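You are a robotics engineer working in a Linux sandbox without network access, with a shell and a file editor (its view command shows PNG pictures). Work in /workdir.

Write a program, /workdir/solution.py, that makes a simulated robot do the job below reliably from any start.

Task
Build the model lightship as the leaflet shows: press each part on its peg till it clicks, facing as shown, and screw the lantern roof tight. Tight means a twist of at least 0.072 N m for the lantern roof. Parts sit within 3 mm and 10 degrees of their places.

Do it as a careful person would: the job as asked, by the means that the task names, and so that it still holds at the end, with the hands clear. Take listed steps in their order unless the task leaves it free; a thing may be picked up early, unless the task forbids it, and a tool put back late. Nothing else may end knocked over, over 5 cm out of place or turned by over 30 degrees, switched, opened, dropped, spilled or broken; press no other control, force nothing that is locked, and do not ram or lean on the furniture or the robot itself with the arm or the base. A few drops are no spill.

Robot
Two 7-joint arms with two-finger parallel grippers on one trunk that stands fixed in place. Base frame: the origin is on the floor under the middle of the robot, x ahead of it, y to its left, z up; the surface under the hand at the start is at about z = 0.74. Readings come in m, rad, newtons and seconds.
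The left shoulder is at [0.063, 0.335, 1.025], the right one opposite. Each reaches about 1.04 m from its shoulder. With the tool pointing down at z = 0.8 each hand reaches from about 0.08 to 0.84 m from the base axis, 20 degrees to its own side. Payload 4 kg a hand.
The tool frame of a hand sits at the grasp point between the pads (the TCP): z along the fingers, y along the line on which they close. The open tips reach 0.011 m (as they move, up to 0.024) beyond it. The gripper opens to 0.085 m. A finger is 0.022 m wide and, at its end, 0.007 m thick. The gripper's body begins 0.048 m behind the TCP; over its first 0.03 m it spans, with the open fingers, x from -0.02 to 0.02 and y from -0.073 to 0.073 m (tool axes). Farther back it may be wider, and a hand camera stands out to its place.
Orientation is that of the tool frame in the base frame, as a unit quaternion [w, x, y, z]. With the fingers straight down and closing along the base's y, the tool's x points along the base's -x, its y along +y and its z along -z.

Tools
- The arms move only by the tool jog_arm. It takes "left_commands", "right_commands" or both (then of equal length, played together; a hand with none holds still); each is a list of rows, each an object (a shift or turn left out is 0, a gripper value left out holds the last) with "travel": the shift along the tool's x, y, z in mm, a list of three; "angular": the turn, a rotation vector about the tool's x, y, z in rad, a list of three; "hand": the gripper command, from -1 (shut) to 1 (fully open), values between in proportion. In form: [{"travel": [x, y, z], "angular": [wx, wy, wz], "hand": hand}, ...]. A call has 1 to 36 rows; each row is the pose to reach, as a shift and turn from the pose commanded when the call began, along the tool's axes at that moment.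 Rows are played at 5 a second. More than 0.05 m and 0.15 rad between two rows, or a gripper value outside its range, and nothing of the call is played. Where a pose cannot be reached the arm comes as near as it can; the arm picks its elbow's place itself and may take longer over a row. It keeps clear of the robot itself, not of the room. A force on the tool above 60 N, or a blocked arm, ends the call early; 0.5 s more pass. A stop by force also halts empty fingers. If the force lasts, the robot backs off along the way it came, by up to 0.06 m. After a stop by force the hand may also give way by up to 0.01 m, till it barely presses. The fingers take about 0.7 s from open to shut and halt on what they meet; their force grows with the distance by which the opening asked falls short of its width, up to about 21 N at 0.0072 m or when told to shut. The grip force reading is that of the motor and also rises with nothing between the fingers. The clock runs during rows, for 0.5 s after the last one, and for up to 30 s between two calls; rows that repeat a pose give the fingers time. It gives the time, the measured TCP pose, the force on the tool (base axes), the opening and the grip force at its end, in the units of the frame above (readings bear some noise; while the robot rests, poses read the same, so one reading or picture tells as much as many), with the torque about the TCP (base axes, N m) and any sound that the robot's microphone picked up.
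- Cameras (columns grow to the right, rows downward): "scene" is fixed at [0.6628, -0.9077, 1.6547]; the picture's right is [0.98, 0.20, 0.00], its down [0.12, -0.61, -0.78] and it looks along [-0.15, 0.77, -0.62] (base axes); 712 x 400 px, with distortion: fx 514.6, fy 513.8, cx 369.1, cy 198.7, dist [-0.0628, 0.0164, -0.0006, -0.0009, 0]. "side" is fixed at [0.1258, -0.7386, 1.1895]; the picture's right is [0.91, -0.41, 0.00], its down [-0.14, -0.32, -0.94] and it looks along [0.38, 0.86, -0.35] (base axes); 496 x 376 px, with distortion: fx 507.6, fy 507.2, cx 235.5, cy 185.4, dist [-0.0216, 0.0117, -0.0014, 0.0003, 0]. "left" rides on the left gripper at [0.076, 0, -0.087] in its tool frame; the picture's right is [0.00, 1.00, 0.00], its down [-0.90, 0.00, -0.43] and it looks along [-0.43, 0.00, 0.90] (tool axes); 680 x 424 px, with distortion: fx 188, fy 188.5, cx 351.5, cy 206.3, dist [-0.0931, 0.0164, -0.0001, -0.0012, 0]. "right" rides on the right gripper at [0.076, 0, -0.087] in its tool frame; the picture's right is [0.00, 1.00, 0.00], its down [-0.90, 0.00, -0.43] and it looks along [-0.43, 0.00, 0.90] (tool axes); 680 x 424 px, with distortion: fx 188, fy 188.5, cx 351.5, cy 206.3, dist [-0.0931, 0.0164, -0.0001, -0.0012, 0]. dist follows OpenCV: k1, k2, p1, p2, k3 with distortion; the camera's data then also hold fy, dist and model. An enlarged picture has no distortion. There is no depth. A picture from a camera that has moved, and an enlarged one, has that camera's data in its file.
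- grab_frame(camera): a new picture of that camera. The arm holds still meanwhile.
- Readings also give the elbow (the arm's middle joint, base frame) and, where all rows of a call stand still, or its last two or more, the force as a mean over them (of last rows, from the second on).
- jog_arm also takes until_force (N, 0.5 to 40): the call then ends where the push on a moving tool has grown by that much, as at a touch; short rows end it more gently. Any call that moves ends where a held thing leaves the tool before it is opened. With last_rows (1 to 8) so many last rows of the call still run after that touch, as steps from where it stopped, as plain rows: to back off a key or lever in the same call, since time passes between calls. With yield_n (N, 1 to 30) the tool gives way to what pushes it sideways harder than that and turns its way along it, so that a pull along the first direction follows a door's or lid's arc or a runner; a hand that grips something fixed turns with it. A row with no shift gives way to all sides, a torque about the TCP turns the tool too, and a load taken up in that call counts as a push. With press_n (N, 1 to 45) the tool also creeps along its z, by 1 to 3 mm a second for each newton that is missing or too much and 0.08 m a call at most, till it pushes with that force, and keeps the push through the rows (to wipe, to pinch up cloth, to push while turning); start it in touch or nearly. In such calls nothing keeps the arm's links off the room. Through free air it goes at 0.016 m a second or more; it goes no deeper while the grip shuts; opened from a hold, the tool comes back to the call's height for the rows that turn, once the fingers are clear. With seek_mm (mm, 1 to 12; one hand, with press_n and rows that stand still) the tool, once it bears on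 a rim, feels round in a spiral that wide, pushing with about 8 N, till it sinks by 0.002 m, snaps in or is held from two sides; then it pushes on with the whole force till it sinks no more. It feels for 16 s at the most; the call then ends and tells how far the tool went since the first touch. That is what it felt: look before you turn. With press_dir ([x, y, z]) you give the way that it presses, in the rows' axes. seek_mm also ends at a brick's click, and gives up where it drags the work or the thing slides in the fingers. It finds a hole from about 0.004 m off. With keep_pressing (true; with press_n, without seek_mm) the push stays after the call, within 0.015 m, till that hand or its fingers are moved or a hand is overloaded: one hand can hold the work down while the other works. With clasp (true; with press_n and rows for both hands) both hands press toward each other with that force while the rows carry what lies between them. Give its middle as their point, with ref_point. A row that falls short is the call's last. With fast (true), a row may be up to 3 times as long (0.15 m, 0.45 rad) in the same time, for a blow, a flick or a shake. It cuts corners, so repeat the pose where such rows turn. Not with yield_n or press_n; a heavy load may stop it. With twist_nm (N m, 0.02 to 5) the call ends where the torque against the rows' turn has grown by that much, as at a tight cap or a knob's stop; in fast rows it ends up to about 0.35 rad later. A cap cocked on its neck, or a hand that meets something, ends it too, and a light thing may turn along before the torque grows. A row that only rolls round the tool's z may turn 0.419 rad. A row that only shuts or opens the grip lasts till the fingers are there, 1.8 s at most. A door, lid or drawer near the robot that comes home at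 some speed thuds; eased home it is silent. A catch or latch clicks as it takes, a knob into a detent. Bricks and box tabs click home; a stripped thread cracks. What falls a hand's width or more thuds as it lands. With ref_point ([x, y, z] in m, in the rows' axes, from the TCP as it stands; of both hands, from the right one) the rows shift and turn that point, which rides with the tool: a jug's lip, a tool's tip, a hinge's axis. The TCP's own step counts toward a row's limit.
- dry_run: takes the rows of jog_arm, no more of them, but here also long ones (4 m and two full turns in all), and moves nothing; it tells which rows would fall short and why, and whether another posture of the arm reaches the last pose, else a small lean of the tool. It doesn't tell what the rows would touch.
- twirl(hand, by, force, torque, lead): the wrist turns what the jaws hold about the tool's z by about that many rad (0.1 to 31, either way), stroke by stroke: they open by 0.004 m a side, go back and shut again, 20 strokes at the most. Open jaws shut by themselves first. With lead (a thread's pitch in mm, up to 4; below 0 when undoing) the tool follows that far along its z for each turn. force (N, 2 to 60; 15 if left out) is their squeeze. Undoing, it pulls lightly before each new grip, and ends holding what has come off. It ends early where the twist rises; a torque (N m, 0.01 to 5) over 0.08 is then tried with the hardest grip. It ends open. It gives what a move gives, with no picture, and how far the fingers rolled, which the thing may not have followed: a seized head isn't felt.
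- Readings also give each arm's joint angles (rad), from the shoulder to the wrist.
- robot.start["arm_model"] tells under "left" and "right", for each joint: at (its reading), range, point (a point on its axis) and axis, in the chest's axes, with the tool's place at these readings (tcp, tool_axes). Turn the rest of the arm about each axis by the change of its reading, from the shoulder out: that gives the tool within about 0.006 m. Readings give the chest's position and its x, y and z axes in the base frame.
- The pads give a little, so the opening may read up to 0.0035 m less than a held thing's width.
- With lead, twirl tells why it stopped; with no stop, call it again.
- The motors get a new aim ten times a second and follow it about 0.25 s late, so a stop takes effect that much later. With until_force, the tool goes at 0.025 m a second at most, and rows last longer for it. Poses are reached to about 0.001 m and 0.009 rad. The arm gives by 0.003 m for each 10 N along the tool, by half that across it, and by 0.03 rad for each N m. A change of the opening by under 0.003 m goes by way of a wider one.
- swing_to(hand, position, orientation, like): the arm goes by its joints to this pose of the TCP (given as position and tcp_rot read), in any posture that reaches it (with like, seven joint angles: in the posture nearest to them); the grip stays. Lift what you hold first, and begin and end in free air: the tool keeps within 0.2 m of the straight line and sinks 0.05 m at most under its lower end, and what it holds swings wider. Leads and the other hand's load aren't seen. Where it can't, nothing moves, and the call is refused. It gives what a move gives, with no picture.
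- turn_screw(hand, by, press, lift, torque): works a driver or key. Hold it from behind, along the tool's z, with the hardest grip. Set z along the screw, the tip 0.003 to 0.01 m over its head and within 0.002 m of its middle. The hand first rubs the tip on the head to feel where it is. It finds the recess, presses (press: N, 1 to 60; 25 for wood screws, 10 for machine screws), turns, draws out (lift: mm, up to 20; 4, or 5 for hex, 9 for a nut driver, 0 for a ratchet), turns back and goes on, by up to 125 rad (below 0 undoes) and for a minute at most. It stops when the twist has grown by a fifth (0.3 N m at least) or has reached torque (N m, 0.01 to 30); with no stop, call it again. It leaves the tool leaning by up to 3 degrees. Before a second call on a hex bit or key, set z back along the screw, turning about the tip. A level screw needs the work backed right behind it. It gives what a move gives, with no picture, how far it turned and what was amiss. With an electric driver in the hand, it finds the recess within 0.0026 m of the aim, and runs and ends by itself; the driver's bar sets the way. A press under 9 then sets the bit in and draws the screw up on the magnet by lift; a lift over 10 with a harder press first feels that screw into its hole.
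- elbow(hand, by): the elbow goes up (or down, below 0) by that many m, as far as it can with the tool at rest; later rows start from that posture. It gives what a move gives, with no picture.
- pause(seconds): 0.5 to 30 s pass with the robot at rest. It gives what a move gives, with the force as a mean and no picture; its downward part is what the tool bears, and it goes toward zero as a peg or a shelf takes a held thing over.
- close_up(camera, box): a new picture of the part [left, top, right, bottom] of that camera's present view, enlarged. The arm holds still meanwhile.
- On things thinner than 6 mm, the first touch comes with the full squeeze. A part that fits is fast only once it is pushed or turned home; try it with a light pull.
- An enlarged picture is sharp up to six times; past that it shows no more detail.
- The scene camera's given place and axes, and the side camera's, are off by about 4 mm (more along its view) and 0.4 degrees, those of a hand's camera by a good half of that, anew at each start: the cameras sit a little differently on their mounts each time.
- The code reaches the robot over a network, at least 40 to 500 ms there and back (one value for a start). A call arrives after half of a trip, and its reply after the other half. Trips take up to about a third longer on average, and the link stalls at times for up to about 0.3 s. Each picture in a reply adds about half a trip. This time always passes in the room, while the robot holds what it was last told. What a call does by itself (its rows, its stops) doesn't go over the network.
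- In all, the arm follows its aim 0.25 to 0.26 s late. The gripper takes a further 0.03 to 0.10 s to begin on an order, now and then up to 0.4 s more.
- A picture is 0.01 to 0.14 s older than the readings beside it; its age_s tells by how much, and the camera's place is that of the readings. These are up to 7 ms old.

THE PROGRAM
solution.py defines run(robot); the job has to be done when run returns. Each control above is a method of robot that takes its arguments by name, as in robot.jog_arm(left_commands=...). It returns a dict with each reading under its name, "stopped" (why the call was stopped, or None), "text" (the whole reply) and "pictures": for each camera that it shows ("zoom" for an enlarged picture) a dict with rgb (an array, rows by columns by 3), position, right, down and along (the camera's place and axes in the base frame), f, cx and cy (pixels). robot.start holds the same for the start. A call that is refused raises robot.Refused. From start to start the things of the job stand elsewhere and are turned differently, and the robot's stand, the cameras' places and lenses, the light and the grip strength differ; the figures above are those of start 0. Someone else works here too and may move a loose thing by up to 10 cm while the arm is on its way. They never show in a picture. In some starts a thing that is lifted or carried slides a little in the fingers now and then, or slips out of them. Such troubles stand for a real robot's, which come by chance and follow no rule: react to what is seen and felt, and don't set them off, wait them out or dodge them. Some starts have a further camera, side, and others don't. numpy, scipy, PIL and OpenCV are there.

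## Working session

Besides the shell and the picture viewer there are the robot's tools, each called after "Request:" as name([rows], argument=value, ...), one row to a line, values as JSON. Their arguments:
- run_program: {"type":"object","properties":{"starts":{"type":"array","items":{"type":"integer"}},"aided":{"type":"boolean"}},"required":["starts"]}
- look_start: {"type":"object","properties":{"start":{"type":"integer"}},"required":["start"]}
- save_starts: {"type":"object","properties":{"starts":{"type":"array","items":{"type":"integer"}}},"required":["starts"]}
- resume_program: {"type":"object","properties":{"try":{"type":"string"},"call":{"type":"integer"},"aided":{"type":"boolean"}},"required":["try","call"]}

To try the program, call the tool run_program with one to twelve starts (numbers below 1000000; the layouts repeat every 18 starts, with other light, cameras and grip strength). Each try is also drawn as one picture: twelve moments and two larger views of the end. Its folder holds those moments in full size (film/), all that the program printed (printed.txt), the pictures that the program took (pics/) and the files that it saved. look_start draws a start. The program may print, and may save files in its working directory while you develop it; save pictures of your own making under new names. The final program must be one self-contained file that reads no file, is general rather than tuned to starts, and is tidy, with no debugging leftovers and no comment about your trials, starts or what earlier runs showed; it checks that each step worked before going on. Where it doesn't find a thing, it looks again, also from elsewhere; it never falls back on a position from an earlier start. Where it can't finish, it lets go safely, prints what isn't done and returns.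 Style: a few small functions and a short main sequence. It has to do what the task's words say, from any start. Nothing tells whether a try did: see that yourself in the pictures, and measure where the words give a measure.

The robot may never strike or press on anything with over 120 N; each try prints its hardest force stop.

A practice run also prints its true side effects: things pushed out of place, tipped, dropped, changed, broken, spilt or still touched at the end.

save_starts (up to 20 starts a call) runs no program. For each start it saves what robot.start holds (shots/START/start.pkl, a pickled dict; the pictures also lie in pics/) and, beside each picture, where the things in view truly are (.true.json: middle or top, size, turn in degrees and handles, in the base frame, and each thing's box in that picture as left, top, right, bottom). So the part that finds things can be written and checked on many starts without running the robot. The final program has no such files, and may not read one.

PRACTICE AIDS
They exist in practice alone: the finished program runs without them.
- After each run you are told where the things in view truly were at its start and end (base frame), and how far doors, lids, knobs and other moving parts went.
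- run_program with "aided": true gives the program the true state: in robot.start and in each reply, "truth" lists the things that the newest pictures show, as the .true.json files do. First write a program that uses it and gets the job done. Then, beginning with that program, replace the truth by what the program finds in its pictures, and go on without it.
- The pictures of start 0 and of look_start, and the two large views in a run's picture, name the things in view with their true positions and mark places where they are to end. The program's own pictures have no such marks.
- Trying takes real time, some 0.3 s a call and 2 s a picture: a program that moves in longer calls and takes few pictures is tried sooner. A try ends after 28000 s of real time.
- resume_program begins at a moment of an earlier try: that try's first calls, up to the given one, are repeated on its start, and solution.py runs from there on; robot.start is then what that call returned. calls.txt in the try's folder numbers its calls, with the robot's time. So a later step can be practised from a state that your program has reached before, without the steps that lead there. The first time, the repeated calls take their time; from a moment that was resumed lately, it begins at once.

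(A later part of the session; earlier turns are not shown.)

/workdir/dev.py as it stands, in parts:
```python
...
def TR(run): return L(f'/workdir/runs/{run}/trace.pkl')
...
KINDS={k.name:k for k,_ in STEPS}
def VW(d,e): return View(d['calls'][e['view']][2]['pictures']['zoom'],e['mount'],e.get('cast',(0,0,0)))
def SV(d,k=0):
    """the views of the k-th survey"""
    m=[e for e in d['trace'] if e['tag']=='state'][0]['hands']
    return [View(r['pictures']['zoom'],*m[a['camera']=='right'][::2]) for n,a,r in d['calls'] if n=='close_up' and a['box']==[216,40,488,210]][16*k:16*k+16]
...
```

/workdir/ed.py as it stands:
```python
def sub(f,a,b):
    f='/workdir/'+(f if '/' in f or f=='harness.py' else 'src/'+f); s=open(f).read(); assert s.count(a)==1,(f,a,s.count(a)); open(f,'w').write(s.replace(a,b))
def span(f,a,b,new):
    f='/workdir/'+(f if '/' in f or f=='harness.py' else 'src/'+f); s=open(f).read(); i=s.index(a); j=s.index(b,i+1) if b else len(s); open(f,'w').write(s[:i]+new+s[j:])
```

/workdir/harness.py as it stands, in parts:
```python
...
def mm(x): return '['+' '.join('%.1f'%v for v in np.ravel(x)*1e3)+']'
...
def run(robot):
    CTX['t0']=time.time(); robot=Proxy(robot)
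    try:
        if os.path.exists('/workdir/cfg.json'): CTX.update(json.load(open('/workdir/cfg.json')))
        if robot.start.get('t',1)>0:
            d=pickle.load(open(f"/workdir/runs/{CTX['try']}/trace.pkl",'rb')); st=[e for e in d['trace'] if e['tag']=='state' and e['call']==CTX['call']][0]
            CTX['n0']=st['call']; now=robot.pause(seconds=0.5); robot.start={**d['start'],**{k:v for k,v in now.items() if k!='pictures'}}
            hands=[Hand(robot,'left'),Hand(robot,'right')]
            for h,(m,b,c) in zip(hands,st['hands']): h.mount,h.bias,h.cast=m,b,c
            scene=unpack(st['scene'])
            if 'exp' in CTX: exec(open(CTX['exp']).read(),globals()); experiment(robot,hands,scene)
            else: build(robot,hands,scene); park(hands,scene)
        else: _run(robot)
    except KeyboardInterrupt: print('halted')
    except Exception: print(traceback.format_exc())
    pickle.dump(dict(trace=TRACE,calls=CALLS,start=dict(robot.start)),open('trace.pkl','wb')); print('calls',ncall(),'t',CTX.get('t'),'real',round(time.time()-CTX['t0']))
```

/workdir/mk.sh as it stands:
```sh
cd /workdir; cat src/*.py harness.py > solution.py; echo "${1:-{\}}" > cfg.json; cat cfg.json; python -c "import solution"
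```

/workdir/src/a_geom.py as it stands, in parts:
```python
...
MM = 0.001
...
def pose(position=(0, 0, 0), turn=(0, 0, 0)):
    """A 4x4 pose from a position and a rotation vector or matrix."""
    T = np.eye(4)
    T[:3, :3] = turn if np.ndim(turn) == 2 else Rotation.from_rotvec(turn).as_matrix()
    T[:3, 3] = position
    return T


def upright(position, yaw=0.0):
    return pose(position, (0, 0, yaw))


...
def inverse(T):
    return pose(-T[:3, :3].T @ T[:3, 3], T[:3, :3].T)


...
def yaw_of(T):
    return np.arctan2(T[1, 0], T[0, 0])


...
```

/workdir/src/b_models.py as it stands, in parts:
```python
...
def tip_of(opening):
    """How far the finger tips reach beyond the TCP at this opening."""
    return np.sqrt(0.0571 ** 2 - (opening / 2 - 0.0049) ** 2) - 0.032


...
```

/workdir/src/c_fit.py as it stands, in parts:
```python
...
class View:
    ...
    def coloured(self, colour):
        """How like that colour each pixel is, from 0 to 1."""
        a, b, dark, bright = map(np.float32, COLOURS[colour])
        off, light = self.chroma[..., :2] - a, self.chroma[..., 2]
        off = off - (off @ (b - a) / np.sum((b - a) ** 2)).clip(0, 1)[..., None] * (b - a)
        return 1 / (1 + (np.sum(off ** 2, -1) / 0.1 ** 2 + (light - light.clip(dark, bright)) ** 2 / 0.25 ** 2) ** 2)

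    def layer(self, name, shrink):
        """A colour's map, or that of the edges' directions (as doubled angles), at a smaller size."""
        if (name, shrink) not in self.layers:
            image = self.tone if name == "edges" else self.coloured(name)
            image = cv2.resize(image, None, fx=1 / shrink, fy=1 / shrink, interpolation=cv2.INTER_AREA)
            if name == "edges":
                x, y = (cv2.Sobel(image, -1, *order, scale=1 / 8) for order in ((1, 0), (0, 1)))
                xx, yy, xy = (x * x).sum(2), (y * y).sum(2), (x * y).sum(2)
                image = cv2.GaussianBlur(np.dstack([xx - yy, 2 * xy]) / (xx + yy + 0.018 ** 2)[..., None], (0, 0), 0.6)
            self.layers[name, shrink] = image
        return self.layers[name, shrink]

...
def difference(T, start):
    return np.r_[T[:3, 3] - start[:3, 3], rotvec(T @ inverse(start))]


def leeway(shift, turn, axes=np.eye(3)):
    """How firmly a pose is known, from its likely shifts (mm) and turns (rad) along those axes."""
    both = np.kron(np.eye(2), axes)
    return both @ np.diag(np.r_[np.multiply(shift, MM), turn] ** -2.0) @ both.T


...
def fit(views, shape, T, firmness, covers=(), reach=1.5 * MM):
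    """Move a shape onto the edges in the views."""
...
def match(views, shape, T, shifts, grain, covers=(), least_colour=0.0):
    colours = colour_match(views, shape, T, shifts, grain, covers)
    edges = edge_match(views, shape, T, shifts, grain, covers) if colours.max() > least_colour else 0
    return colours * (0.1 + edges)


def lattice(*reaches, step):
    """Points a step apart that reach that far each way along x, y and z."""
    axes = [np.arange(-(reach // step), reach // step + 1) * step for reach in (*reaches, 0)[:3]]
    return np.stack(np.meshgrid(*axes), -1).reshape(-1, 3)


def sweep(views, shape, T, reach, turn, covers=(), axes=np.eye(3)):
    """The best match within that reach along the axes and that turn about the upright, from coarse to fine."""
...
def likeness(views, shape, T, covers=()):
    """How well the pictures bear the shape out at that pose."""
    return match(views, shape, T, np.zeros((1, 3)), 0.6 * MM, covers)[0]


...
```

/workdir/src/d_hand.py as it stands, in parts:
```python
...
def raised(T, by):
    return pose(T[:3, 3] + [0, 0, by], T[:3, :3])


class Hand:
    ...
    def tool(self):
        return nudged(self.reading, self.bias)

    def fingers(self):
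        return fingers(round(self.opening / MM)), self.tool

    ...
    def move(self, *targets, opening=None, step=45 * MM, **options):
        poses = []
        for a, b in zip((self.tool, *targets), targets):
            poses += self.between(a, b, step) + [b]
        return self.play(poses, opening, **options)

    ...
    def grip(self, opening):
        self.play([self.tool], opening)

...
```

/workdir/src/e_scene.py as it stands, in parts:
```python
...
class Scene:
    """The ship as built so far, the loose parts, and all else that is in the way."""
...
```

```bash
cd /workdir; grep -n -E "^==|heard|pop|snap" runs/009_start0/printed.txt | sed -E 's/^([0-9]+): +([a-z]+) rel (\[[^]]*\]).*(heard.{0,22}).*/\1 \2 \3 \4/' | cut -c1-110; grep -n "pop" runs/009_start0/printed.txt | cut -c1-30,230-600; grep -n -E "snap" runs/01[56]*/printed.txt | grep push | awk '{print $3,$4,$5,$6,$NF}' | sort | awk '{print $1}' | uniq -c
```

```text
7:== 0 windlass left cost 0.9 tilt 0 w 16.0 30.0 head -92 2 plan s 0.1 t 45.2
37 seek [-2.1, -3.4, 0.1] heard': 'snap', 'stopped in
61:heard: snap
66:== 1 deckhouse left cost 0.6 tilt 0 w 40.0 54.0 head -28 -88 plan s 0.1 t 109.7
75 seek [-0.2, -2.3, -0.0] heard': 'snap', 'stopped in
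79:== 2 ventilator left cost 0.4 tilt 0 w 13.6 27.6 head -88 2 plan s 0.2 t 142.7
88 seek [-0.8, -0.5, 0.1] heard': 'snap', 'stopped in
92:== 3 ventilator right cost 1.0 tilt 0 w 13.6 27.6 head 57 2 plan s 0.0 t 71.7
101 seek [0.8, -0.7, 0.2] heard': 'snap', 'stopped in
105:== 4 lifeboat left cost 0.7 tilt 0 w 15.6 29.6 head -108 -88 plan s 0.2 t 178.1
114 seek [-0.3, -1.2, -0.4] heard': 'snap', 'stopped in
116 pull [0.1, -1.4, -3.5] heard': 'pop', 'stopped in 
118:== 5 lifeboat left cost 1.7 tilt 0 w 15.6 29.6 head 50 -88 plan s 0.1 t 248.2
127 seek [0.1, -1.7, -0.1] heard': 'snap', 'stopped in
129 pull [1.9, -1.6, -2.7] heard': 'pop', 'stopped in 
131:== 6 fog horn left cost 4.9 tilt 8 w 18.5 32.5 head -87 2 plan s 0.4 t 282.6
140 seek [-0.7, 1.5, 0.0] heard': 'snap, pop', 'stopp
144:== 7 funnel left cost 0.5 tilt 0 w 19.0 33.0 head 11 -88 plan s 0.1 t 316.9
152 touch [0.5, 0.3, 0.3] heard': 'snap', 'stopped in
157:== 8 wheelhouse left cost 0.4 tilt 0 w 34.0 48.0 head -42 -88 plan s 0.1 t 364.2
165 touch [-0.5, 0.1, 5.9] heard': 'snap', 'stopped in
166 seek [3.7, -0.5, 0.1] heard': 'snap, pop', 'stopp
170:== 9 light tower left cost 0.1 tilt 0 w 24.5 38.5 head -12 -28 plan s 0.2 t 399.4
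179 seek [1.9, 2.0, 0.0] heard': 'snap', 'stopped in
183:== 10 railed gallery right cost 1.7 tilt 0 w 46.0 60.0 head -59 47 plan s 0.6 t 216.2
196:== 11 beacon lens right cost 4.7 tilt 0 w 15.6 29.6 head 81 47 plan s 2.1 t 490.6
209:== 12 lantern sleeve left cost 1.4 tilt 0 w 25.0 39.0 head -36 -28 plan s 0.5 t 439.3
222:== 13 lantern roof left cost 0.7 tilt 0 w 29.6 43.6 head -38 -28 plan s 0.1 t 578.9
243:== 14 buoy right cost 0.3 tilt 0 w 18.0 32.0 head 30 32 plan s 0.4 t 531.6
252 seek [-1.2, 1.9, 0.2] heard': 'snap', 'stopped in
256:== 15 mast left cost 1.4 tilt 0 w 12.0 26.0 head -45 -13 plan s 0.5 t 632.3
269:== 16 mast right cost 0.1 tilt 0 w 12.0 26.0 head 15 32 plan s 0.1 t 669.8
278 seek [3.7, 2.7, -1.8] heard': 'snap', 'hardest pr
116:  pull rel [0.1, -1.4, -3.ine, as far along as the tool got | {'heard': 'pop', 'stopped in row 5 (left hand)': "the force on the tool changed by as much as was asked; the commanded pose now lies on the row's line, as far along as the tool got"}
129:  pull rel [1.9, -1.6, -2.ne, as far along as the tool got | {'heard': 'pop', 'stopped in row 3 (left hand)': "the force on the tool changed by as much as was asked; the commanded pose now lies on the row's line, as far along as the tool got"}
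140:  seek rel [-0.7, 1.5, 0.0{'the left tool went since the first touch': [-0.0023, 0.0015, -0.0056], 'heard': 'snap, pop', 'stopped in row 3 (left hand)': 'it sank and bears again, or is held from two sides; the commanded pose is now the measured one'}
166:  seek rel [3.7, -0.5, 0.1'the left tool went since the first touch': [0.0044, -0.0003, -0.0057], 'heard': 'snap, pop', 'stopped in row 3 (left hand)': 'it sank and bears again, or is held from two sides; the commanded pose is now the measured one'}
     71 10
     13 7
```

```bash
cd /workdir; for f in runs/01[56]*/printed.txt; do awk '/^==/{k=$3" "$4} /push 7/{if($0~/snap/) print FILENAME,k,$0}' $f; done | cut -c6-17,30-150; echo; for f in runs/01[56]*/printed.txt; do awk '/^==/{k=$3} /push 7/{if($0!~/snap/) printf "%s %s %s%s; ", k,$5,$9,($0~/free/?"":" ST")}' $f; done | tr ';' '\n' | sort | awk '{a[$1]=a[$1]" "$2"/"$3 $4} END{for(k in a) print k,a[k]}' | tr -d ']' | cut -c1-250; sed -n 89,97p runs/015_start18/printed.txt | cut -c1-120
```

```text
015_start18/lifeboat call    push 7 [0.9 -0.3 0.2] F [-2.8, -0.6, 3.6] free snap
015_start18/wheelhouse call    push 7 [1.8 0.1 2.7] F [-0.2, -3.5, 0.1] free snap
015_start26/lifeboat call    push 7 [0.7 -0.2 0.1] F [-0.6, -0.3, 0.6]  snap
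015_start26/lifeboat call    push 7 [0.7 0.3 0.6] F [-2.1, -0.2, 1.6] free snap
016_start19/lifeboat call    push 7 [0.4 0.1 -0.0] F [-0.5, 0.9, 2.6] free snap
016_start20/lifeboat call    push 7 [0.8 -0.2 0.1] F [-0.4, -0.2, -0.2]  snap
016_start21/windlass call    push 7 [0.2 -1.8 0.6] F [0.4, -2.2, 0.8] free snap
016_start21/lifeboat call    push 7 [1.1 0.1 0.4] F [-1.2, 0.2, 3.3] free snap
016_start21/lifeboat call    push 7 [1.2 -0.0 0.3] F [-2.4, 2.2, 1.7] free snap
016_start22/lifeboat call    push 7 [0.6 0.2 -0.3] F [1.3, -2.7, 2.9] free snap
016_start23/windlass call    push 7 [-0.8 -1.9 -0.2] F [-1.9, -0.6, 0.2] free snap
016_start23/ventilator call    push 7 [-0.6 0.6 -0.2] F [-0.1, 3.0, 0.1] free snap
016_start23/lifeboat call    push 7 [0.9 -0.1 0.1] F [2.0, -3.5, -0.5] free snap

light  10.1/0.4ST 4.3/1.1 4.6/0.5 4.8/-0.9 4.9/-1.0
  /
funnel  1.5/-0.8 2.0/-0.8 2.1/0.4 2.5/0.8 2.6/0.3 3.1/-0.5
lifeboat  -1.0/-0.1 0.7/2.0 0.8/1.7 0.8/1.9 0.9/0.5 4.1/1.8ST
windlass  1.0/1.7 1.0/2.1 1.3/1.4 1.9/0.9 5.4/5.4 5.5/1.3ST 5.8/0.3ST 0.8/0.6
deckhouse  1.3/-0.2 2.0/-1.2 2.3/-0.2 2.3/0.1 2.7/-1.0 3.1/0.4 4.2/3.6 7.7/0.7ST
buoy  1.4/0.1 1.4/0.2 1.7/1.6 2.1/-0.3 6.7/1.1ST 6.9/0.7ST 6.9/0.8ST
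ventilator  0.9/0.4 1.0/0.6 1.3/0.1 1.3/0.5 1.3/0.9 1.6/-0.6 1.7/-0.5 1.8/0.1 1.8/0.1 1.8/1.2 2.0/0.3 2.3/-0.2 2.4/0.4
mast  3.1/-0.7 5.2/-0.8 5.3/-0.5 5.7/-0.1 5.8/-1.5 5.8/0.0 5.9/0.8 6.3/-0.1
fog  1.0/2.9 1.2/0.8 1.4/0.5 1.4/1.3 1.9/0.7 3.8/0.3ST
wheelhouse  1.4/0.4 1.4/0.7 1.7/-0.3 1.9/-1.1
== 8 wheelhouse call 246 t 432.2 left final cost 0.7 tilt 0.0 w [34.0 48.0] head -41.7 -87.6 at [393.7 -74.7]
   pre 0.79 d [0.1 -0.4] 0.0 vs true [-0.2 -0.1 -0.0] 0.4
   grip [33.5] off [-0.1 -0.0 -0.4] F [-0.1, 0.6, 0.7]
   load d [0.2 -0.2 -0.0] [-0.0 0.4 2.9] like 0.70 open [33.5] vs true [-0.1 -0.3 -0.0] 0.5
   load d [0.2 -0.0 0.0] [0.0 0.4 -2.0] like 0.67 open [33.5] vs true [0.1 -0.6 -0.3] 0.4
   ship d [0.1 0.1] like 0.56 peg [0.1 -0.1 -0.0] sup 0.14
   above (0, 0) [0.4 -0.1 8.7] F [0.0, -0.1, -0.4]  
   push 7 [1.8 0.1 2.7] F [-0.2, -3.5, 0.1] free snap
   after like 0.82 dz [0.1] 0.85 vs true [-0.5 0.7 -1.0] -0.5
```

```bash
cd /workdir; python - <<'E'
exec(open('ed.py').read())
sub('harness.py',"""st=[e for e in d['trace'] if e['tag']=='state' and e['call']==CTX['call']][0]
            CTX['n0']=st['call'];""","""st=[e for e in d['trace'] if e['tag']=='state' and e['call']<=CTX['call']][-1]; CTX['d']=d
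            CTX['n0']=CTX['call'];""")
E
cat > tmp/exp.py <<'E'
def say(h,tag):
    r=h.reply; tr={t['name'][-6:]:round(t['centre'][2]*1e3,1) for t in r.get('truth',[]) if t['name'].endswith(('deckhouse','funnel','wheelhouse','horn'))}
    print(tag,r['t'],mm(h.tool[:3,3]),r[h.side+'_wrist_force'],r[h.side+'_moment'],mm(h.opening),r.get('heard'),'ST' if r['stopped'] else '',tr)
def experiment(robot,hands,scene):
    h=hands[0]; say(h,'start'); m=CTX['mode']
    if m=='same':
        h.move(raised(h.tool,-.0106),step=MM,until_force=10); say(h,'push')
        h.grip(.024); say(h,'open')
        h.move(raised(h.tool,-.03),step=2*MM,until_force=8); say(h,'roof')
        h.move(raised(h.tool,.01)); say(h,'up')
E
bash mk.sh '{"try":"016_start22","call":231,"exp":"/workdir/tmp/exp.py","mode":"same"}'; sed -n 228,234p runs/016_start22/calls.txt | cut -c1-160
```

```text
{"try":"016_start22","call":231,"exp":"/workdir/tmp/exp.py","mode":"same"}
228 377.0 s close_up
229 379.6 s jog_arm
230 380.4 s jog_arm
231 383.0 s jog_arm
232 385.3 s jog_arm
233 386.2 s jog_arm
234 389.5 s jog_arm
```

Request:
resume_program(try="016_start22", call=231, aided=true)

```text
start 22: the program ran to its end; ended at 392 s after 5 calls; force stops 0; side effects: none; picture: runs/017_start22/film.png
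truly, at the start (base frame, m): lightship hull middle [0.522, 0.055, 0.771], turned -90.0 degrees; railed gallery middle [0.345, -0.2, 0.746], turned 52.0 degrees; beacon lens middle [0.38, 0.088, 0.749], turned -174.0 degrees; lantern sleeve middle [0.419, -0.106, 0.753], turned -58.0 degrees; deckhouse middle [0.366, 0.391, 0.755], turned -105.0 degrees; windlass middle [0.54, 0.394, 0.75], turned 166.0 degrees; lifeboat middle [0.313, -0.034, 0.747], turned -135.0 degrees; lifeboat middle [0.649, 0.326, 0.747], turned -24.0 degrees; ventilator middle [0.355, 0.26, 0.757], turned 111.0 degrees; ventilator middle [0.531, 0.316, 0.757], turned -19.0 degrees; wheelhouse middle [0.329, 0.086, 0.751], turned -61.0 degrees; ship funnel middle [0.388, 0.149, 0.761], turned -48.0 degrees; fog horn middle [0.404, 0.298, 0.757], turned 155.0 degrees; light tower middle [0.32, 0.308, 0.793], turned -42.0 degrees; lantern roof middle [0.361, -0.099, 0.752], turned 167.0 degrees; mast middle [0.493, -0.19, 0.8], turned -90.0 degrees
truly, at the end (base frame, m): lightship hull middle [0.522, 0.056, 0.771], turned -90.0 degrees; railed gallery middle [0.345, -0.2, 0.746], turned 52.0 degrees; beacon lens middle [0.38, 0.088, 0.749], turned -174.0 degrees; lantern sleeve middle [0.419, -0.106, 0.753], turned -58.0 degrees; deckhouse middle [0.522, 0.111, 0.805], turned -90.0 degrees; windlass middle [0.522, -0.092, 0.8], turned 90.0 degrees; lifeboat middle [0.538, 0.184, 0.802], turned -88.0 degrees; lifeboat middle [0.65, 0.328, 0.747], turned -21.0 degrees; ventilator middle [0.502, -0.017, 0.807], turned -90.0 degrees; ventilator middle [0.542, -0.017, 0.807], turned -85.0 degrees; wheelhouse middle [0.329, 0.086, 0.751], turned -61.0 degrees; ship funnel middle [0.522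, 0.115, 0.833], turned -107.0 degrees; fog horn middle [0.522, 0.144, 0.83], turned -90.0 degrees; light tower middle [0.32, 0.308, 0.793], turned -42.0 degrees; lantern roof middle [0.361, -0.099, 0.752], turned 167.0 degrees; mast middle [0.493, -0.19, 0.8], turned -90.0 degrees
start 384.2 [520.8 117.5 854.3] [1.4, -2.8, 0.9] [-0.11, -0.15, 0.01] [18.9] None  {'khouse': 805.0, 'lhouse': 751.0, 'funnel': 836.0, 'g horn': 830.0}
   ! 233 jog_arm  {'heard': 'snap, pop'}
push 386.7 [520.8 117.2 851.8] [0.3, -1.0, 2.4] [-0.08, -0.04, 0.03] [18.9] snap, pop ST {'khouse': 805.0, 'lhouse': 751.0, 'funnel': 833.0, 'g horn': 830.0}
open 387.7 [520.3 117.7 851.3] [0.2, 0.4, -0.6] [-0.03, 0.0, -0.04] [23.6] None  {'khouse': 805.0, 'lhouse': 751.0, 'funnel': 833.0, 'g horn': 830.0}
roof 390.8 [521.0 117.6 835.9] [0.0, 0.7, 1.1] [0.04, 0.05, 0.02] [23.6] snap ST {'khouse': 805.0, 'lhouse': 751.0, 'funnel': 833.0, 'g horn': 830.0}
up 391.8 [521.2 117.6 846.7] [0.1, 0.6, 0.5] [-0.05, -0.01, 0.03] [23.6] None  {'khouse': 805.0, 'lhouse': 751.0, 'funnel': 833.0, 'g horn': 830.0}
calls 236 t 391.8 real 16
```

```bash
cd /workdir; cat >> tmp/exp.py <<'E'
    if m=='top':
        h.grip(.033); say(h,'open')
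        h.move(raised(h.tool,.036),step=10*MM); h.grip(0); say(h,'shut')
        h.move(raised(h.tool,-.03),step=2*MM,until_force=8); say(h,'top')
        h.move(raised(h.tool,.01)); say(h,'up')
    if m=='relax':
        h.grip(.026); say(h,'open'); h.grip(0); say(h,'shut')
        h.move(raised(h.tool,-.0106),step=MM,until_force=10); say(h,'push')
    if m=='position':
        for k in range(6): h.move(raised(h.tool,-.001*(1+k/2)),step=.5*MM); say(h,'push')
    if m=='light':
        h.grip(.026); say(h,'open'); h.grip(.0165); say(h,'shut'); print(h.reply['left_finger_force'])
        h.move(raised(h.tool,-.0106),step=MM,until_force=10); say(h,'push')
E
bash mk.sh '{"try":"016_start22","call":231,"exp":"/workdir/tmp/exp.py","mode":"position"}'
```

```text
{"try":"016_start22","call":231,"exp":"/workdir/tmp/exp.py","mode":"position"}
```

Request:
resume_program(try="016_start22", call=231, aided=true)

```text
start 22: the program ran to its end; ended at 395 s after 7 calls; force stops 0; side effects: ls funnel is still touched; picture: runs/018_start22/film.png
truly, at the start (base frame, m): lightship hull middle [0.522, 0.055, 0.771], turned -90.0 degrees; railed gallery middle [0.345, -0.2, 0.746], turned 52.0 degrees; beacon lens middle [0.38, 0.088, 0.749], turned -174.0 degrees; lantern sleeve middle [0.419, -0.106, 0.753], turned -58.0 degrees; deckhouse middle [0.366, 0.391, 0.755], turned -105.0 degrees; windlass middle [0.54, 0.394, 0.75], turned 166.0 degrees; lifeboat middle [0.313, -0.034, 0.747], turned -135.0 degrees; lifeboat middle [0.649, 0.326, 0.747], turned -24.0 degrees; ventilator middle [0.355, 0.26, 0.757], turned 111.0 degrees; ventilator middle [0.531, 0.316, 0.757], turned -19.0 degrees; wheelhouse middle [0.329, 0.086, 0.751], turned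 -61.0 degrees; ship funnel middle [0.388, 0.149, 0.761], turned -48.0 degrees; fog horn middle [0.404, 0.298, 0.757], turned 155.0 degrees; light tower middle [0.32, 0.308, 0.793], turned -42.0 degrees; lantern roof middle [0.361, -0.099, 0.752], turned 167.0 degrees; mast middle [0.493, -0.19, 0.8], turned -90.0 degrees
truly, at the end (base frame, m): lightship hull middle [0.522, 0.056, 0.771], turned -90.0 degrees; railed gallery middle [0.345, -0.2, 0.746], turned 52.0 degrees; beacon lens middle [0.38, 0.088, 0.749], turned -174.0 degrees; lantern sleeve middle [0.419, -0.106, 0.753], turned -58.0 degrees; deckhouse middle [0.522, 0.111, 0.805], turned -90.0 degrees; windlass middle [0.522, -0.092, 0.8], turned 90.0 degrees; lifeboat middle [0.538, 0.184, 0.802], turned -88.0 degrees; lifeboat middle [0.65, 0.328, 0.747], turned -21.0 degrees; ventilator middle [0.502, -0.017, 0.807], turned -90.0 degrees; ventilator middle [0.542, -0.017, 0.807], turned -85.0 degrees; wheelhouse middle [0.329, 0.086, 0.751], turned -61.0 degrees; ship funnel middle [0.522, 0.115, 0.833], turned -108.0 degrees; fog horn middle [0.522, 0.145, 0.83], turned -90.0 degrees; light tower middle [0.32, 0.308, 0.793], turned -42.0 degrees; lantern roof middle [0.361, -0.099, 0.752], turned 167.0 degrees; mast middle [0.493, -0.19, 0.8], turned -90.0 degrees
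start 384.1 [520.8 117.5 854.3] [1.6, -2.9, 0.8] [-0.12, -0.21, 0.02] [18.9] None  {'khouse': 805.0, 'lhouse': 751.0, 'funnel': 836.0, 'g horn': 830.0}
push 385.6 [520.9 117.1 853.2] [2.0, -2.4, 0.3] [-0.06, 0.0, 0.02] [18.9] None  {'khouse': 805.0, 'lhouse': 751.0, 'funnel': 835.0, 'g horn': 830.0}
push 387.0 [521.0 117.4 852.9] [1.1, -2.6, 0.6] [-0.05, 0.13, -0.02] [18.9] None  {'khouse': 805.0, 'lhouse': 751.0, 'funnel': 834.0, 'g horn': 830.0}
   ! 235 jog_arm  {'heard': 'snap, pop'}
push 388.7 [521.0 117.2 851.6] [-0.4, -1.2, 2.7] [0.08, 0.21, 0.03] [18.9] snap, pop  {'khouse': 805.0, 'lhouse': 751.0, 'funnel': 833.0, 'g horn': 830.0}
push 390.5 [521.1 117.1 851.6] [-2.0, -0.3, 9.0] [-0.1, 0.01, 0.03] [18.9] None  {'khouse': 805.0, 'lhouse': 751.0, 'funnel': 833.0, 'g horn': 830.0}
push 392.7 [521.1 117.2 851.5] [-2.3, 0.6, 15.9] [-0.04, 0.11, 0.02] [18.9] None  {'khouse': 805.0, 'lhouse': 751.0, 'funnel': 833.0, 'g horn': 830.0}
push 394.8 [521.3 117.1 851.5] [-4.0, 1.5, 19.3] [-0.04, 0.02, -0.03] [18.9] None  {'khouse': 805.0, 'lhouse': 751.0, 'funnel': 833.0, 'g horn': 830.0}
calls 238 t 394.8 real 19
```

```bash
cd /workdir; bash mk.sh '{"try":"016_start22","call":231,"exp":"/workdir/tmp/exp.py","mode":"top"}'
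```

```text
{"try":"016_start22","call":231,"exp":"/workdir/tmp/exp.py","mode":"top"}
```

Request:
resume_program(try="016_start22", call=231)

```text
start 22: the program ran to its end; ended at 392 s after 6 calls; force stops 0; side effects: none; picture: runs/019_start22/film.png
truly, at the start (base frame, m): lightship hull middle [0.522, 0.055, 0.771], turned -90.0 degrees; railed gallery middle [0.345, -0.2, 0.746], turned 52.0 degrees; beacon lens middle [0.38, 0.088, 0.749], turned -174.0 degrees; lantern sleeve middle [0.419, -0.106, 0.753], turned -58.0 degrees; deckhouse middle [0.366, 0.391, 0.755], turned -105.0 degrees; windlass middle [0.54, 0.394, 0.75], turned 166.0 degrees; lifeboat middle [0.313, -0.034, 0.747], turned -135.0 degrees; lifeboat middle [0.649, 0.326, 0.747], turned -24.0 degrees; ventilator middle [0.355, 0.26, 0.757], turned 111.0 degrees; ventilator middle [0.531, 0.316, 0.757], turned -19.0 degrees; wheelhouse middle [0.329, 0.086, 0.751], turned -61.0 degrees; ship funnel middle [0.388, 0.149, 0.761], turned -48.0 degrees; fog horn middle [0.404, 0.298, 0.757], turned 155.0 degrees; light tower middle [0.32, 0.308, 0.793], turned -42.0 degrees; lantern roof middle [0.361, -0.099, 0.752], turned 167.0 degrees; mast middle [0.493, -0.19, 0.8], turned -90.0 degrees
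truly, at the end (base frame, m): lightship hull middle [0.522, 0.055, 0.771], turned -90.0 degrees; railed gallery middle [0.345, -0.2, 0.746], turned 52.0 degrees; beacon lens middle [0.38, 0.088, 0.749], turned -174.0 degrees; lantern sleeve middle [0.419, -0.106, 0.753], turned -58.0 degrees; deckhouse middle [0.522, 0.11, 0.805], turned -90.0 degrees; windlass middle [0.522, -0.093, 0.8], turned 90.0 degrees; lifeboat middle [0.539, 0.184, 0.802], turned -88.0 degrees; lifeboat middle [0.65, 0.328, 0.747], turned -21.0 degrees; ventilator middle [0.502, -0.017, 0.807], turned -90.0 degrees; ventilator middle [0.542, -0.017, 0.807], turned -85.0 degrees; wheelhouse middle [0.329, 0.086, 0.751], turned -61.0 degrees; ship funnel middle [0.522, 0.114, 0.833], turned -103.0 degrees; fog horn middle [0.522, 0.144, 0.83], turned -90.0 degrees; light tower middle [0.32, 0.308, 0.793], turned -42.0 degrees; lantern roof middle [0.361, -0.099, 0.752], turned 167.0 degrees; mast middle [0.493, -0.19, 0.8], turned -90.0 degrees
start 384.2 [520.8 117.5 854.3] [1.6, -2.9, 0.2] [-0.11, -0.14, 0.01] [18.9] None  {'khouse': 755.0, 'lhouse': 751.0, 'funnel': 761.0, 'g horn': 757.0}
open 385.2 [520.3 117.9 854.4] [0.1, 0.0, -0.1] [-0.03, -0.04, 0.02] [33.7] None  {}
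shut 388.0 [520.9 118.4 891.2] [-0.3, 0.2, 0.1] [0.02, 0.02, 0.02] [0.3] None  {}
top 390.6 [522.1 117.6 878.0] [-1.1, 0.3, 1.1] [0.02, 0.04, -0.05] [0.3] snap ST {}
up 391.6 [521.2 118.3 888.4] [1.2, 0.8, -0.6] [-0.03, -0.01, -0.02] [0.3] None  {}
calls 237 t 391.6 real 11
```

```bash
cd /workdir; bash mk.sh '{"try":"016_start22","call":231,"exp":"/workdir/tmp/exp.py","mode":"relax"}'
```

```text
{"try":"016_start22","call":231,"exp":"/workdir/tmp/exp.py","mode":"relax"}
```

Request:
resume_program(try="016_start22", call=231, aided=true)

```text
start 22: the program ran to its end; ended at 389 s after 4 calls; force stops 0; side effects: ls funnel is still touched; picture: runs/020_start22/film.png
truly, at the start (base frame, m): lightship hull middle [0.522, 0.055, 0.771], turned -90.0 degrees; railed gallery middle [0.345, -0.2, 0.746], turned 52.0 degrees; beacon lens middle [0.38, 0.088, 0.749], turned -174.0 degrees; lantern sleeve middle [0.419, -0.106, 0.753], turned -58.0 degrees; deckhouse middle [0.366, 0.391, 0.755], turned -105.0 degrees; windlass middle [0.54, 0.394, 0.75], turned 166.0 degrees; lifeboat middle [0.313, -0.034, 0.747], turned -135.0 degrees; lifeboat middle [0.649, 0.326, 0.747], turned -24.0 degrees; ventilator middle [0.355, 0.26, 0.757], turned 111.0 degrees; ventilator middle [0.531, 0.316, 0.757], turned -19.0 degrees; wheelhouse middle [0.329, 0.086, 0.751], turned -61.0 degrees; ship funnel middle [0.388, 0.149, 0.761], turned -48.0 degrees; fog horn middle [0.404, 0.298, 0.757], turned 155.0 degrees; light tower middle [0.32, 0.308, 0.793], turned -42.0 degrees; lantern roof middle [0.361, -0.099, 0.752], turned 167.0 degrees; mast middle [0.493, -0.19, 0.8], turned -90.0 degrees
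truly, at the end (base frame, m): lightship hull middle [0.522, 0.055, 0.771], turned -90.0 degrees; railed gallery middle [0.345, -0.2, 0.746], turned 52.0 degrees; beacon lens middle [0.38, 0.088, 0.749], turned -174.0 degrees; lantern sleeve middle [0.419, -0.106, 0.753], turned -58.0 degrees; deckhouse middle [0.522, 0.11, 0.805], turned -90.0 degrees; windlass middle [0.522, -0.093, 0.8], turned 90.0 degrees; lifeboat middle [0.539, 0.184, 0.802], turned -88.0 degrees; lifeboat middle [0.65, 0.328, 0.747], turned -21.0 degrees; ventilator middle [0.502, -0.017, 0.807], turned -90.0 degrees; ventilator middle [0.542, -0.017, 0.807], turned -85.0 degrees; wheelhouse middle [0.329, 0.086, 0.751], turned -61.0 degrees; ship funnel middle [0.522, 0.114, 0.833], turned -103.0 degrees; fog horn middle [0.522, 0.144, 0.83], turned -90.0 degrees; light tower middle [0.32, 0.308, 0.793], turned -42.0 degrees; lantern roof middle [0.361, -0.099, 0.752], turned 167.0 degrees; mast middle [0.493, -0.19, 0.8], turned -90.0 degrees
start 384.2 [520.8 117.5 854.3] [1.6, -2.9, 0.2] [-0.11, -0.14, 0.01] [18.9] None  {'khouse': 805.0, 'lhouse': 751.0, 'funnel': 836.0, 'g horn': 830.0}
open 385.2 [520.3 117.9 854.3] [0.1, 0.0, -0.1] [-0.03, -0.04, 0.02] [26.5] None  {'khouse': 805.0, 'lhouse': 751.0, 'funnel': 834.0, 'g horn': 830.0}
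shut 386.6 [520.7 117.9 854.8] [0.7, -0.6, 0.5] [-0.01, -0.06, 0.01] [18.6] None  {'khouse': 805.0, 'lhouse': 751.0, 'funnel': 834.0, 'g horn': 830.0}
push 388.6 [521.3 118.1 853.2] [1.4, 0.0, 1.5] [0.03, 0.19, 0.05] [18.6] snap ST {'khouse': 805.0, 'lhouse': 751.0, 'funnel': 833.0, 'g horn': 830.0}
calls 235 t 388.6 real 10
```

```bash
cd /workdir; export OMP_NUM_THREADS=1 OPENBLAS_NUM_THREADS=1; cat > tmp/a.py <<'E'
exec(open('dev.py').read())
for run in sorted(glob.glob('runs/01[356]_*')):
    d=TR(run[5:]); t0=d['start'].get('truth',[])
    sc=[e for e in d['trace'] if e['tag']=='scene']
    if not sc: continue
    out=[]
    for t in t0:
        if 'hull' in t['name']: e=np.linalg.norm(sc[0]['scene']['ship'][:2,3]-t['centre'][:2])
        else: e=min([np.linalg.norm(T[:2,3]-t['centre'][:2]) for n,T in sc[0]['scene']['parts'] if t['name'].endswith(n)]+[9])
        if e>.006: out.append((t['name'],round(e,3)))
    pre=[round(float(np.linalg.norm((e['found'][0][1]-e['pose'])[:2,3]))*1e3,1) for e in d['trace'] if e['tag']=='pre' and e['found']]
    ld=[round(float(np.linalg.norm((e['T']-e['pose'])[:2,3]))*1e3,1) for e in d['trace'] if e['tag']=='load' and 'T' in e]
    print(run,len(t0),out,'pre max',max(pre+[0]),'load max',sorted(ld)[-3:])
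E
python tmp/a.py | cut -c1-250; cat tsearch.py; nproc; uptime
```

```text
runs/013_start0 16 [] pre max 0.7 load max [0.2, 0.3, 0.6]
runs/013_start8 16 [] pre max 0.9 load max [0.1, 0.5]
runs/015_start18 16 [] pre max 5.6 load max [0.8, 0.8, 0.9]
runs/015_start26 16 [] pre max 1.1 load max [0.6, 0.6, 0.6]
runs/016_start19 16 [] pre max 1.6 load max [0.9, 1.0, 1.2]
runs/016_start20 16 [] pre max 0.9 load max [1.0, 1.1, 1.5]
runs/016_start21 16 [] pre max 1.5 load max [1.2, 1.3, 1.4]
runs/016_start22 16 [] pre max 1.6 load max [1.3, 1.3, 1.4]
runs/016_start23 16 [] pre max 1.0 load max [0.8, 0.8, 1.2]
runs/016_start24 16 [] pre max 0 load max []
exec(open('dev.py').read())
M=L('tmp/mounts.pkl'); poses=L('tmp/poses.pkl')
for s in map(int,sys.argv[1:]):
    vs=OV(s)
    t0=time.time(); sc=Scene(vs); out=f'{s}'
    for k in PLAINEST_FIRST:
        n=sum(kk is k for kk,_ in STEPS); P=sc.loose(k); tr=[T for nm,T in poses[s] if nm.endswith(k.name)]
        if len(P)<n: out+=f' MISSING {k.name}'
        for p in P:
            d=[np.linalg.norm((p.pose-t)[:2,3]) for t in tr]
            if len(tr)<n: continue
            dy=np.degrees(wrap(yaw_of(p.pose)-yaw_of(tr[np.argmin(d)]),k.period)) if k.period else 0
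            if min(d)>.0035 or abs(dy)>10: out+=f' {k.name}({min(d)*1e3:.0f}mm,{dy:.0f})'
    print(out,'masts',np.linalg.norm(np.diff([p.pose[:2,3] for p in sc.loose(MAST)],axis=0)).round(3),'buoy',[p.pose[:2,3] for p in sc.loose(BUOY)],f'{time.time()-t0:.0f}s',flush=True)
    pickle.dump(dict(ship=sc.ship.pose,leaflet=sc.leaflet.pose,done=0,parts=[(p.kind.name,p.pose) for p in sc.parts],racks=[r.pose for r in sc.racks],blocked=sc.blocked,clutter=sc.clutter),open(f'tmp/found{s}.pkl','wb'))
1
 01:23:08 up  6:17,  0 users,  load average: 0.08, 0.04, 0.12
```

```bash
cd /workdir; export OMP_NUM_THREADS=1 OPENBLAS_NUM_THREADS=1; cat > tmp/a.py <<'E'
exec(open('dev.py').read())
import cProfile,pstats
d=TR('016_start23'); t=time.time(); vs=SV(d); print('views',time.time()-t)
cProfile.run('sc=Scene(vs)','/tmp/prof')
pstats.Stats('/tmp/prof').sort_stats('cumtime').print_stats(24)
E
python tmp/a.py | cut -c1-150 | grep -v "^$"
```

```text
views 1.2275598049163818
Tue Dec 22 01:25:55 2026    /tmp/prof
         10954638 function calls (10934833 primitive calls) in 145.410 seconds
   Ordered by: cumulative time
   List reduced from 242 to 24 due to restriction <24>
   ncalls  tottime  percall  cumtime  percall filename:lineno(function)
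        1    0.000    0.000  145.410  145.410 {built-in method builtins.exec}
        1    0.000    0.000  145.410  145.410 <string>:1(<module>)
        1    0.000    0.000  145.410  145.410 /workdir/src/e_scene.py:42(__init__)
     5416    0.126    0.000  122.463    0.023 /workdir/src/c_fit.py:199(match)
        1    0.002    0.002  100.207  100.207 /workdir/src/e_scene.py:73(find_parts)
       14    1.287    0.092  100.199    7.157 /workdir/src/c_fit.py:246(search)
     5496    1.323    0.000   70.924    0.013 /workdir/src/c_fit.py:187(colour_match)
       86    0.027    0.000   59.994    0.698 /workdir/src/c_fit.py:211(sweep)
    31075    1.764    0.000   55.682    0.002 /workdir/src/c_fit.py:72(probe)
     3898    2.558    0.001   53.302    0.014 /workdir/src/c_fit.py:173(edge_match)
        2    0.000    0.000   43.722   21.861 /workdir/src/e_scene.py:32(locate)
    24305    1.984    0.000   40.124    0.002 /workdir/src/c_fit.py:86(in_sight)
    10935    0.137    0.000   29.804    0.003 /workdir/src/c_fit.py:94(seen_edges)
    24305   16.146    0.001   26.326    0.001 /workdir/src/a_geom.py:136(hides)
72307/52502    0.077    0.000   26.185    0.000 {built-in method builtins.max}
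    31075    0.709    0.000   25.902    0.001 /workdir/src/c_fit.py:60(layer)
      121    0.001    0.000   25.510    0.211 /workdir/src/c_fit.py:268(<genexpr>)
       80    0.008    0.000   25.510    0.319 /workdir/src/c_fit.py:238(polish)
      858   15.003    0.017   23.349    0.027 /workdir/src/c_fit.py:53(coloured)
   688815   22.029    0.000   22.029    0.000 {method 'reduce' of 'numpy.ufunc' objects}
    36745   12.991    0.000   12.991    0.000 {remap}
    10935    4.133    0.000   10.042    0.001 /workdir/src/a_geom.py:153(outline)
    13370    4.735    0.000    8.451    0.001 /workdir/src/a_geom.py:163(faces)
   235795    3.594    0.000    8.089    0.000 /workdir/src/a_geom.py:33(inverse)
```

```bash
cd /workdir; export OMP_NUM_THREADS=1 OPENBLAS_NUM_THREADS=1; cp -r src src_old2; python - <<'E'
exec(open('ed.py').read())
span('c_fit.py','''        off, light = self.chroma[..., :2] - a''','''    def layer(''','''        red, yellow, light = cv2.split(self.chroma)
        red, yellow, (dr, dy) = red - a[0], yellow - a[1], b - a
        share = ((red * dr + yellow * dy) / (dr ** 2 + dy ** 2)).clip(0, 1)
        off = (red - share * dr) ** 2 + (yellow - share * dy) ** 2 + (0.4 * (light - light.clip(dark, bright))) ** 2
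        return 1 / (1 + (off / 0.1 ** 2) ** 2)

''')
E
cat > tmp/slide.py <<'E'
exec(open('dev.py').read())
def slid_fit(view,kind,P,tool,opening):
    covers=[(fingers(round(opening/MM)),tool)]; axes=upright((0,0,0),yaw_of(tool))[:3,:3]; sh=kind.shape
    T = sweep([view], sh, P, (4 * MM, MM), 0.1 * bool(kind.period), covers, axes)
    T = fit([view], sh, T, leeway((1, 1, 0.02), (0.002, 0.002, 0.05 if kind.period else 1e-4), axes), covers, MM)
    grip=tool@pose([0,0,tip_of(opening)-6*MM]); shifts=lattice(12*MM,0,8*MM,step=MM)@axes.T
    best=[]
    for a in np.radians(range(-44,45,4)):
        S=grip@pose(turn=(0,a,0))@inverse(grip)@P
        sc=match([view],sh,S,shifts,.8*MM,covers); best.append((sc.max(),pose(shifts[sc.argmax()])@S))
    W=max(best,key=itemgetter(0))[1]
    W=fit([view],sh,W,leeway((1,1,1),(0.002,0.05,0.05 if kind.period else 1e-4),axes),covers,MM)
    return T,W,likeness([view],sh,T,covers),likeness([view],sh,W,covers),axes
if __name__=='__main__':
  out=[]
  for run in sys.argv[1:]:
    d=TR(run); prev=None
    for e in d['trace']:
        if e['tag']=='load' and prev=='load':
            k=KINDS[e['kind']]; v=VW(d,e); T,W,a,b,ax=slid_fit(v,k,e['pose'],e['tool'],e['opening'])
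            out.append((k.name,(T-e['pose'])[:3,3]@ax*1e3,(W-e['pose'])[:3,3]@ax*1e3,np.degrees(difference(W,e['pose'])[3:]@ax)[1],a,b))
        prev=e['tag']
  for k in KINDS:
    R=[o for o in out if o[0]==k]
    print(k.ljust(15),'dx',np.round([o[1][0] for o in R],1),'\n     th',np.round([o[3] for o in R]).astype(int),'dz',np.round([o[2][2] for o in R]).astype(int),'ratio',np.round([o[5]/o[4] for o in R],2))
E
time python tmp/slide.py 015_start18 015_start26 016_start19 016_start21 016_start23
```

```text
windlass        dx [ 0.  -0.1 -0.1 -0.   0. ] 
     th [0 0 0 1 0] dz [0 0 0 0 0] ratio [1.   1.01 0.97 1.   0.97]
deckhouse       dx [ 0.6 -0.3  0.3 -0.1  0. ] 
     th [ 1  3  1  0 -1] dz [2 4 1 2 2] ratio [1.35 1.22 1.06 1.24 1.09]
ventilator      dx [ 0.1 -0.  -0.  -0.  -0.  -0.   0.  -0.   0.1 -0. ] 
     th [36 -3 32 32 35 -4 -5 28 35 36] dz [-4 -4 -5 -4 -3 -8 -8 -4 -2 -2] ratio [1.21 0.96 0.8  1.01 0.93 1.1  0.93 1.11 1.19 1.51]
lifeboat        dx [-0.2 -0.6 -0.1 -0.4 -0.5 -0.2 -0.4 -0.2 -0.6 -0.4] 
     th [2 4 2 2 3 9 4 4 7 4] dz [-3 -5 -3 -3 -4 -7 -5 -6 -8 -5] ratio [0.98 1.1  1.04 1.06 1.03 1.04 1.07 1.14 1.06 1.08]
fog horn        dx [ 0.2  0.1 -0.   0. ] 
     th [ 1 -6 23 -4] dz [-5 -7 -3 -6] ratio [1.05 1.02 1.03 1.08]
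funnel          dx [-0.3  0.1  0.   0. ] 
     th [0 0 0 0] dz [0 0 0 0] ratio [1.02 0.99 1.03 1.05]
wheelhouse      dx [0.2 0.2 0.3 0.2] 
     th [-2  0  2 -2] dz [ 0 -3 -1  0] ratio [1.07 0.98 0.97 0.99]
light tower     dx [-0.   0.1 -0.  -0. ] 
     th [0 0 2 0] dz [-2  1  3  0] ratio [0.92 0.96 1.14 0.99]
railed gallery  dx [0.  0.  0.1 0.1] 
     th [13 13 10 20] dz [-1 -1 -2 -3] ratio [0.94 0.87 1.11 1.23]
beacon lens     dx [0.  0.  0.1 0.1 0. ] 
     th [ -3 -44  -1  -2  -6] dz [-6  1 -2 -2 -7] ratio [1.04 0.98 0.97 0.99 0.96]
lantern sleeve  dx [-0.4  0.1  0.6 -0.3 -0.2] 
     th [ 1  0 -2 -3 -1] dz [3 4 1 0 2] ratio [1.   0.97 1.03 0.91 1.01]
lantern roof    dx [ 0.1  0.   0.2 -0. ] 
     th [ 0 29  0 10] dz [-4 -2 -4 -4] ratio [1.14 0.96 1.05 0.94]
buoy            dx [ 0.   0.  -0.   0.1] 
     th [-5 -9 -5 -5] dz [-7 -8 -6 -6] ratio [1.   1.04 1.04 0.96]
mast            dx [-0.1 -0.1 -0.  -0.  -0.  -0.   0.   0.1] 
     th [0 0 0 0 0 0 0 0] dz [-1 -1  0 -1 -1  0  0  0] ratio [1.02 1.08 1.01 1.02 1.01 1.01 1.01 0.99]
real	0m30.346s
user	0m28.690s
sys	0m1.351s
```

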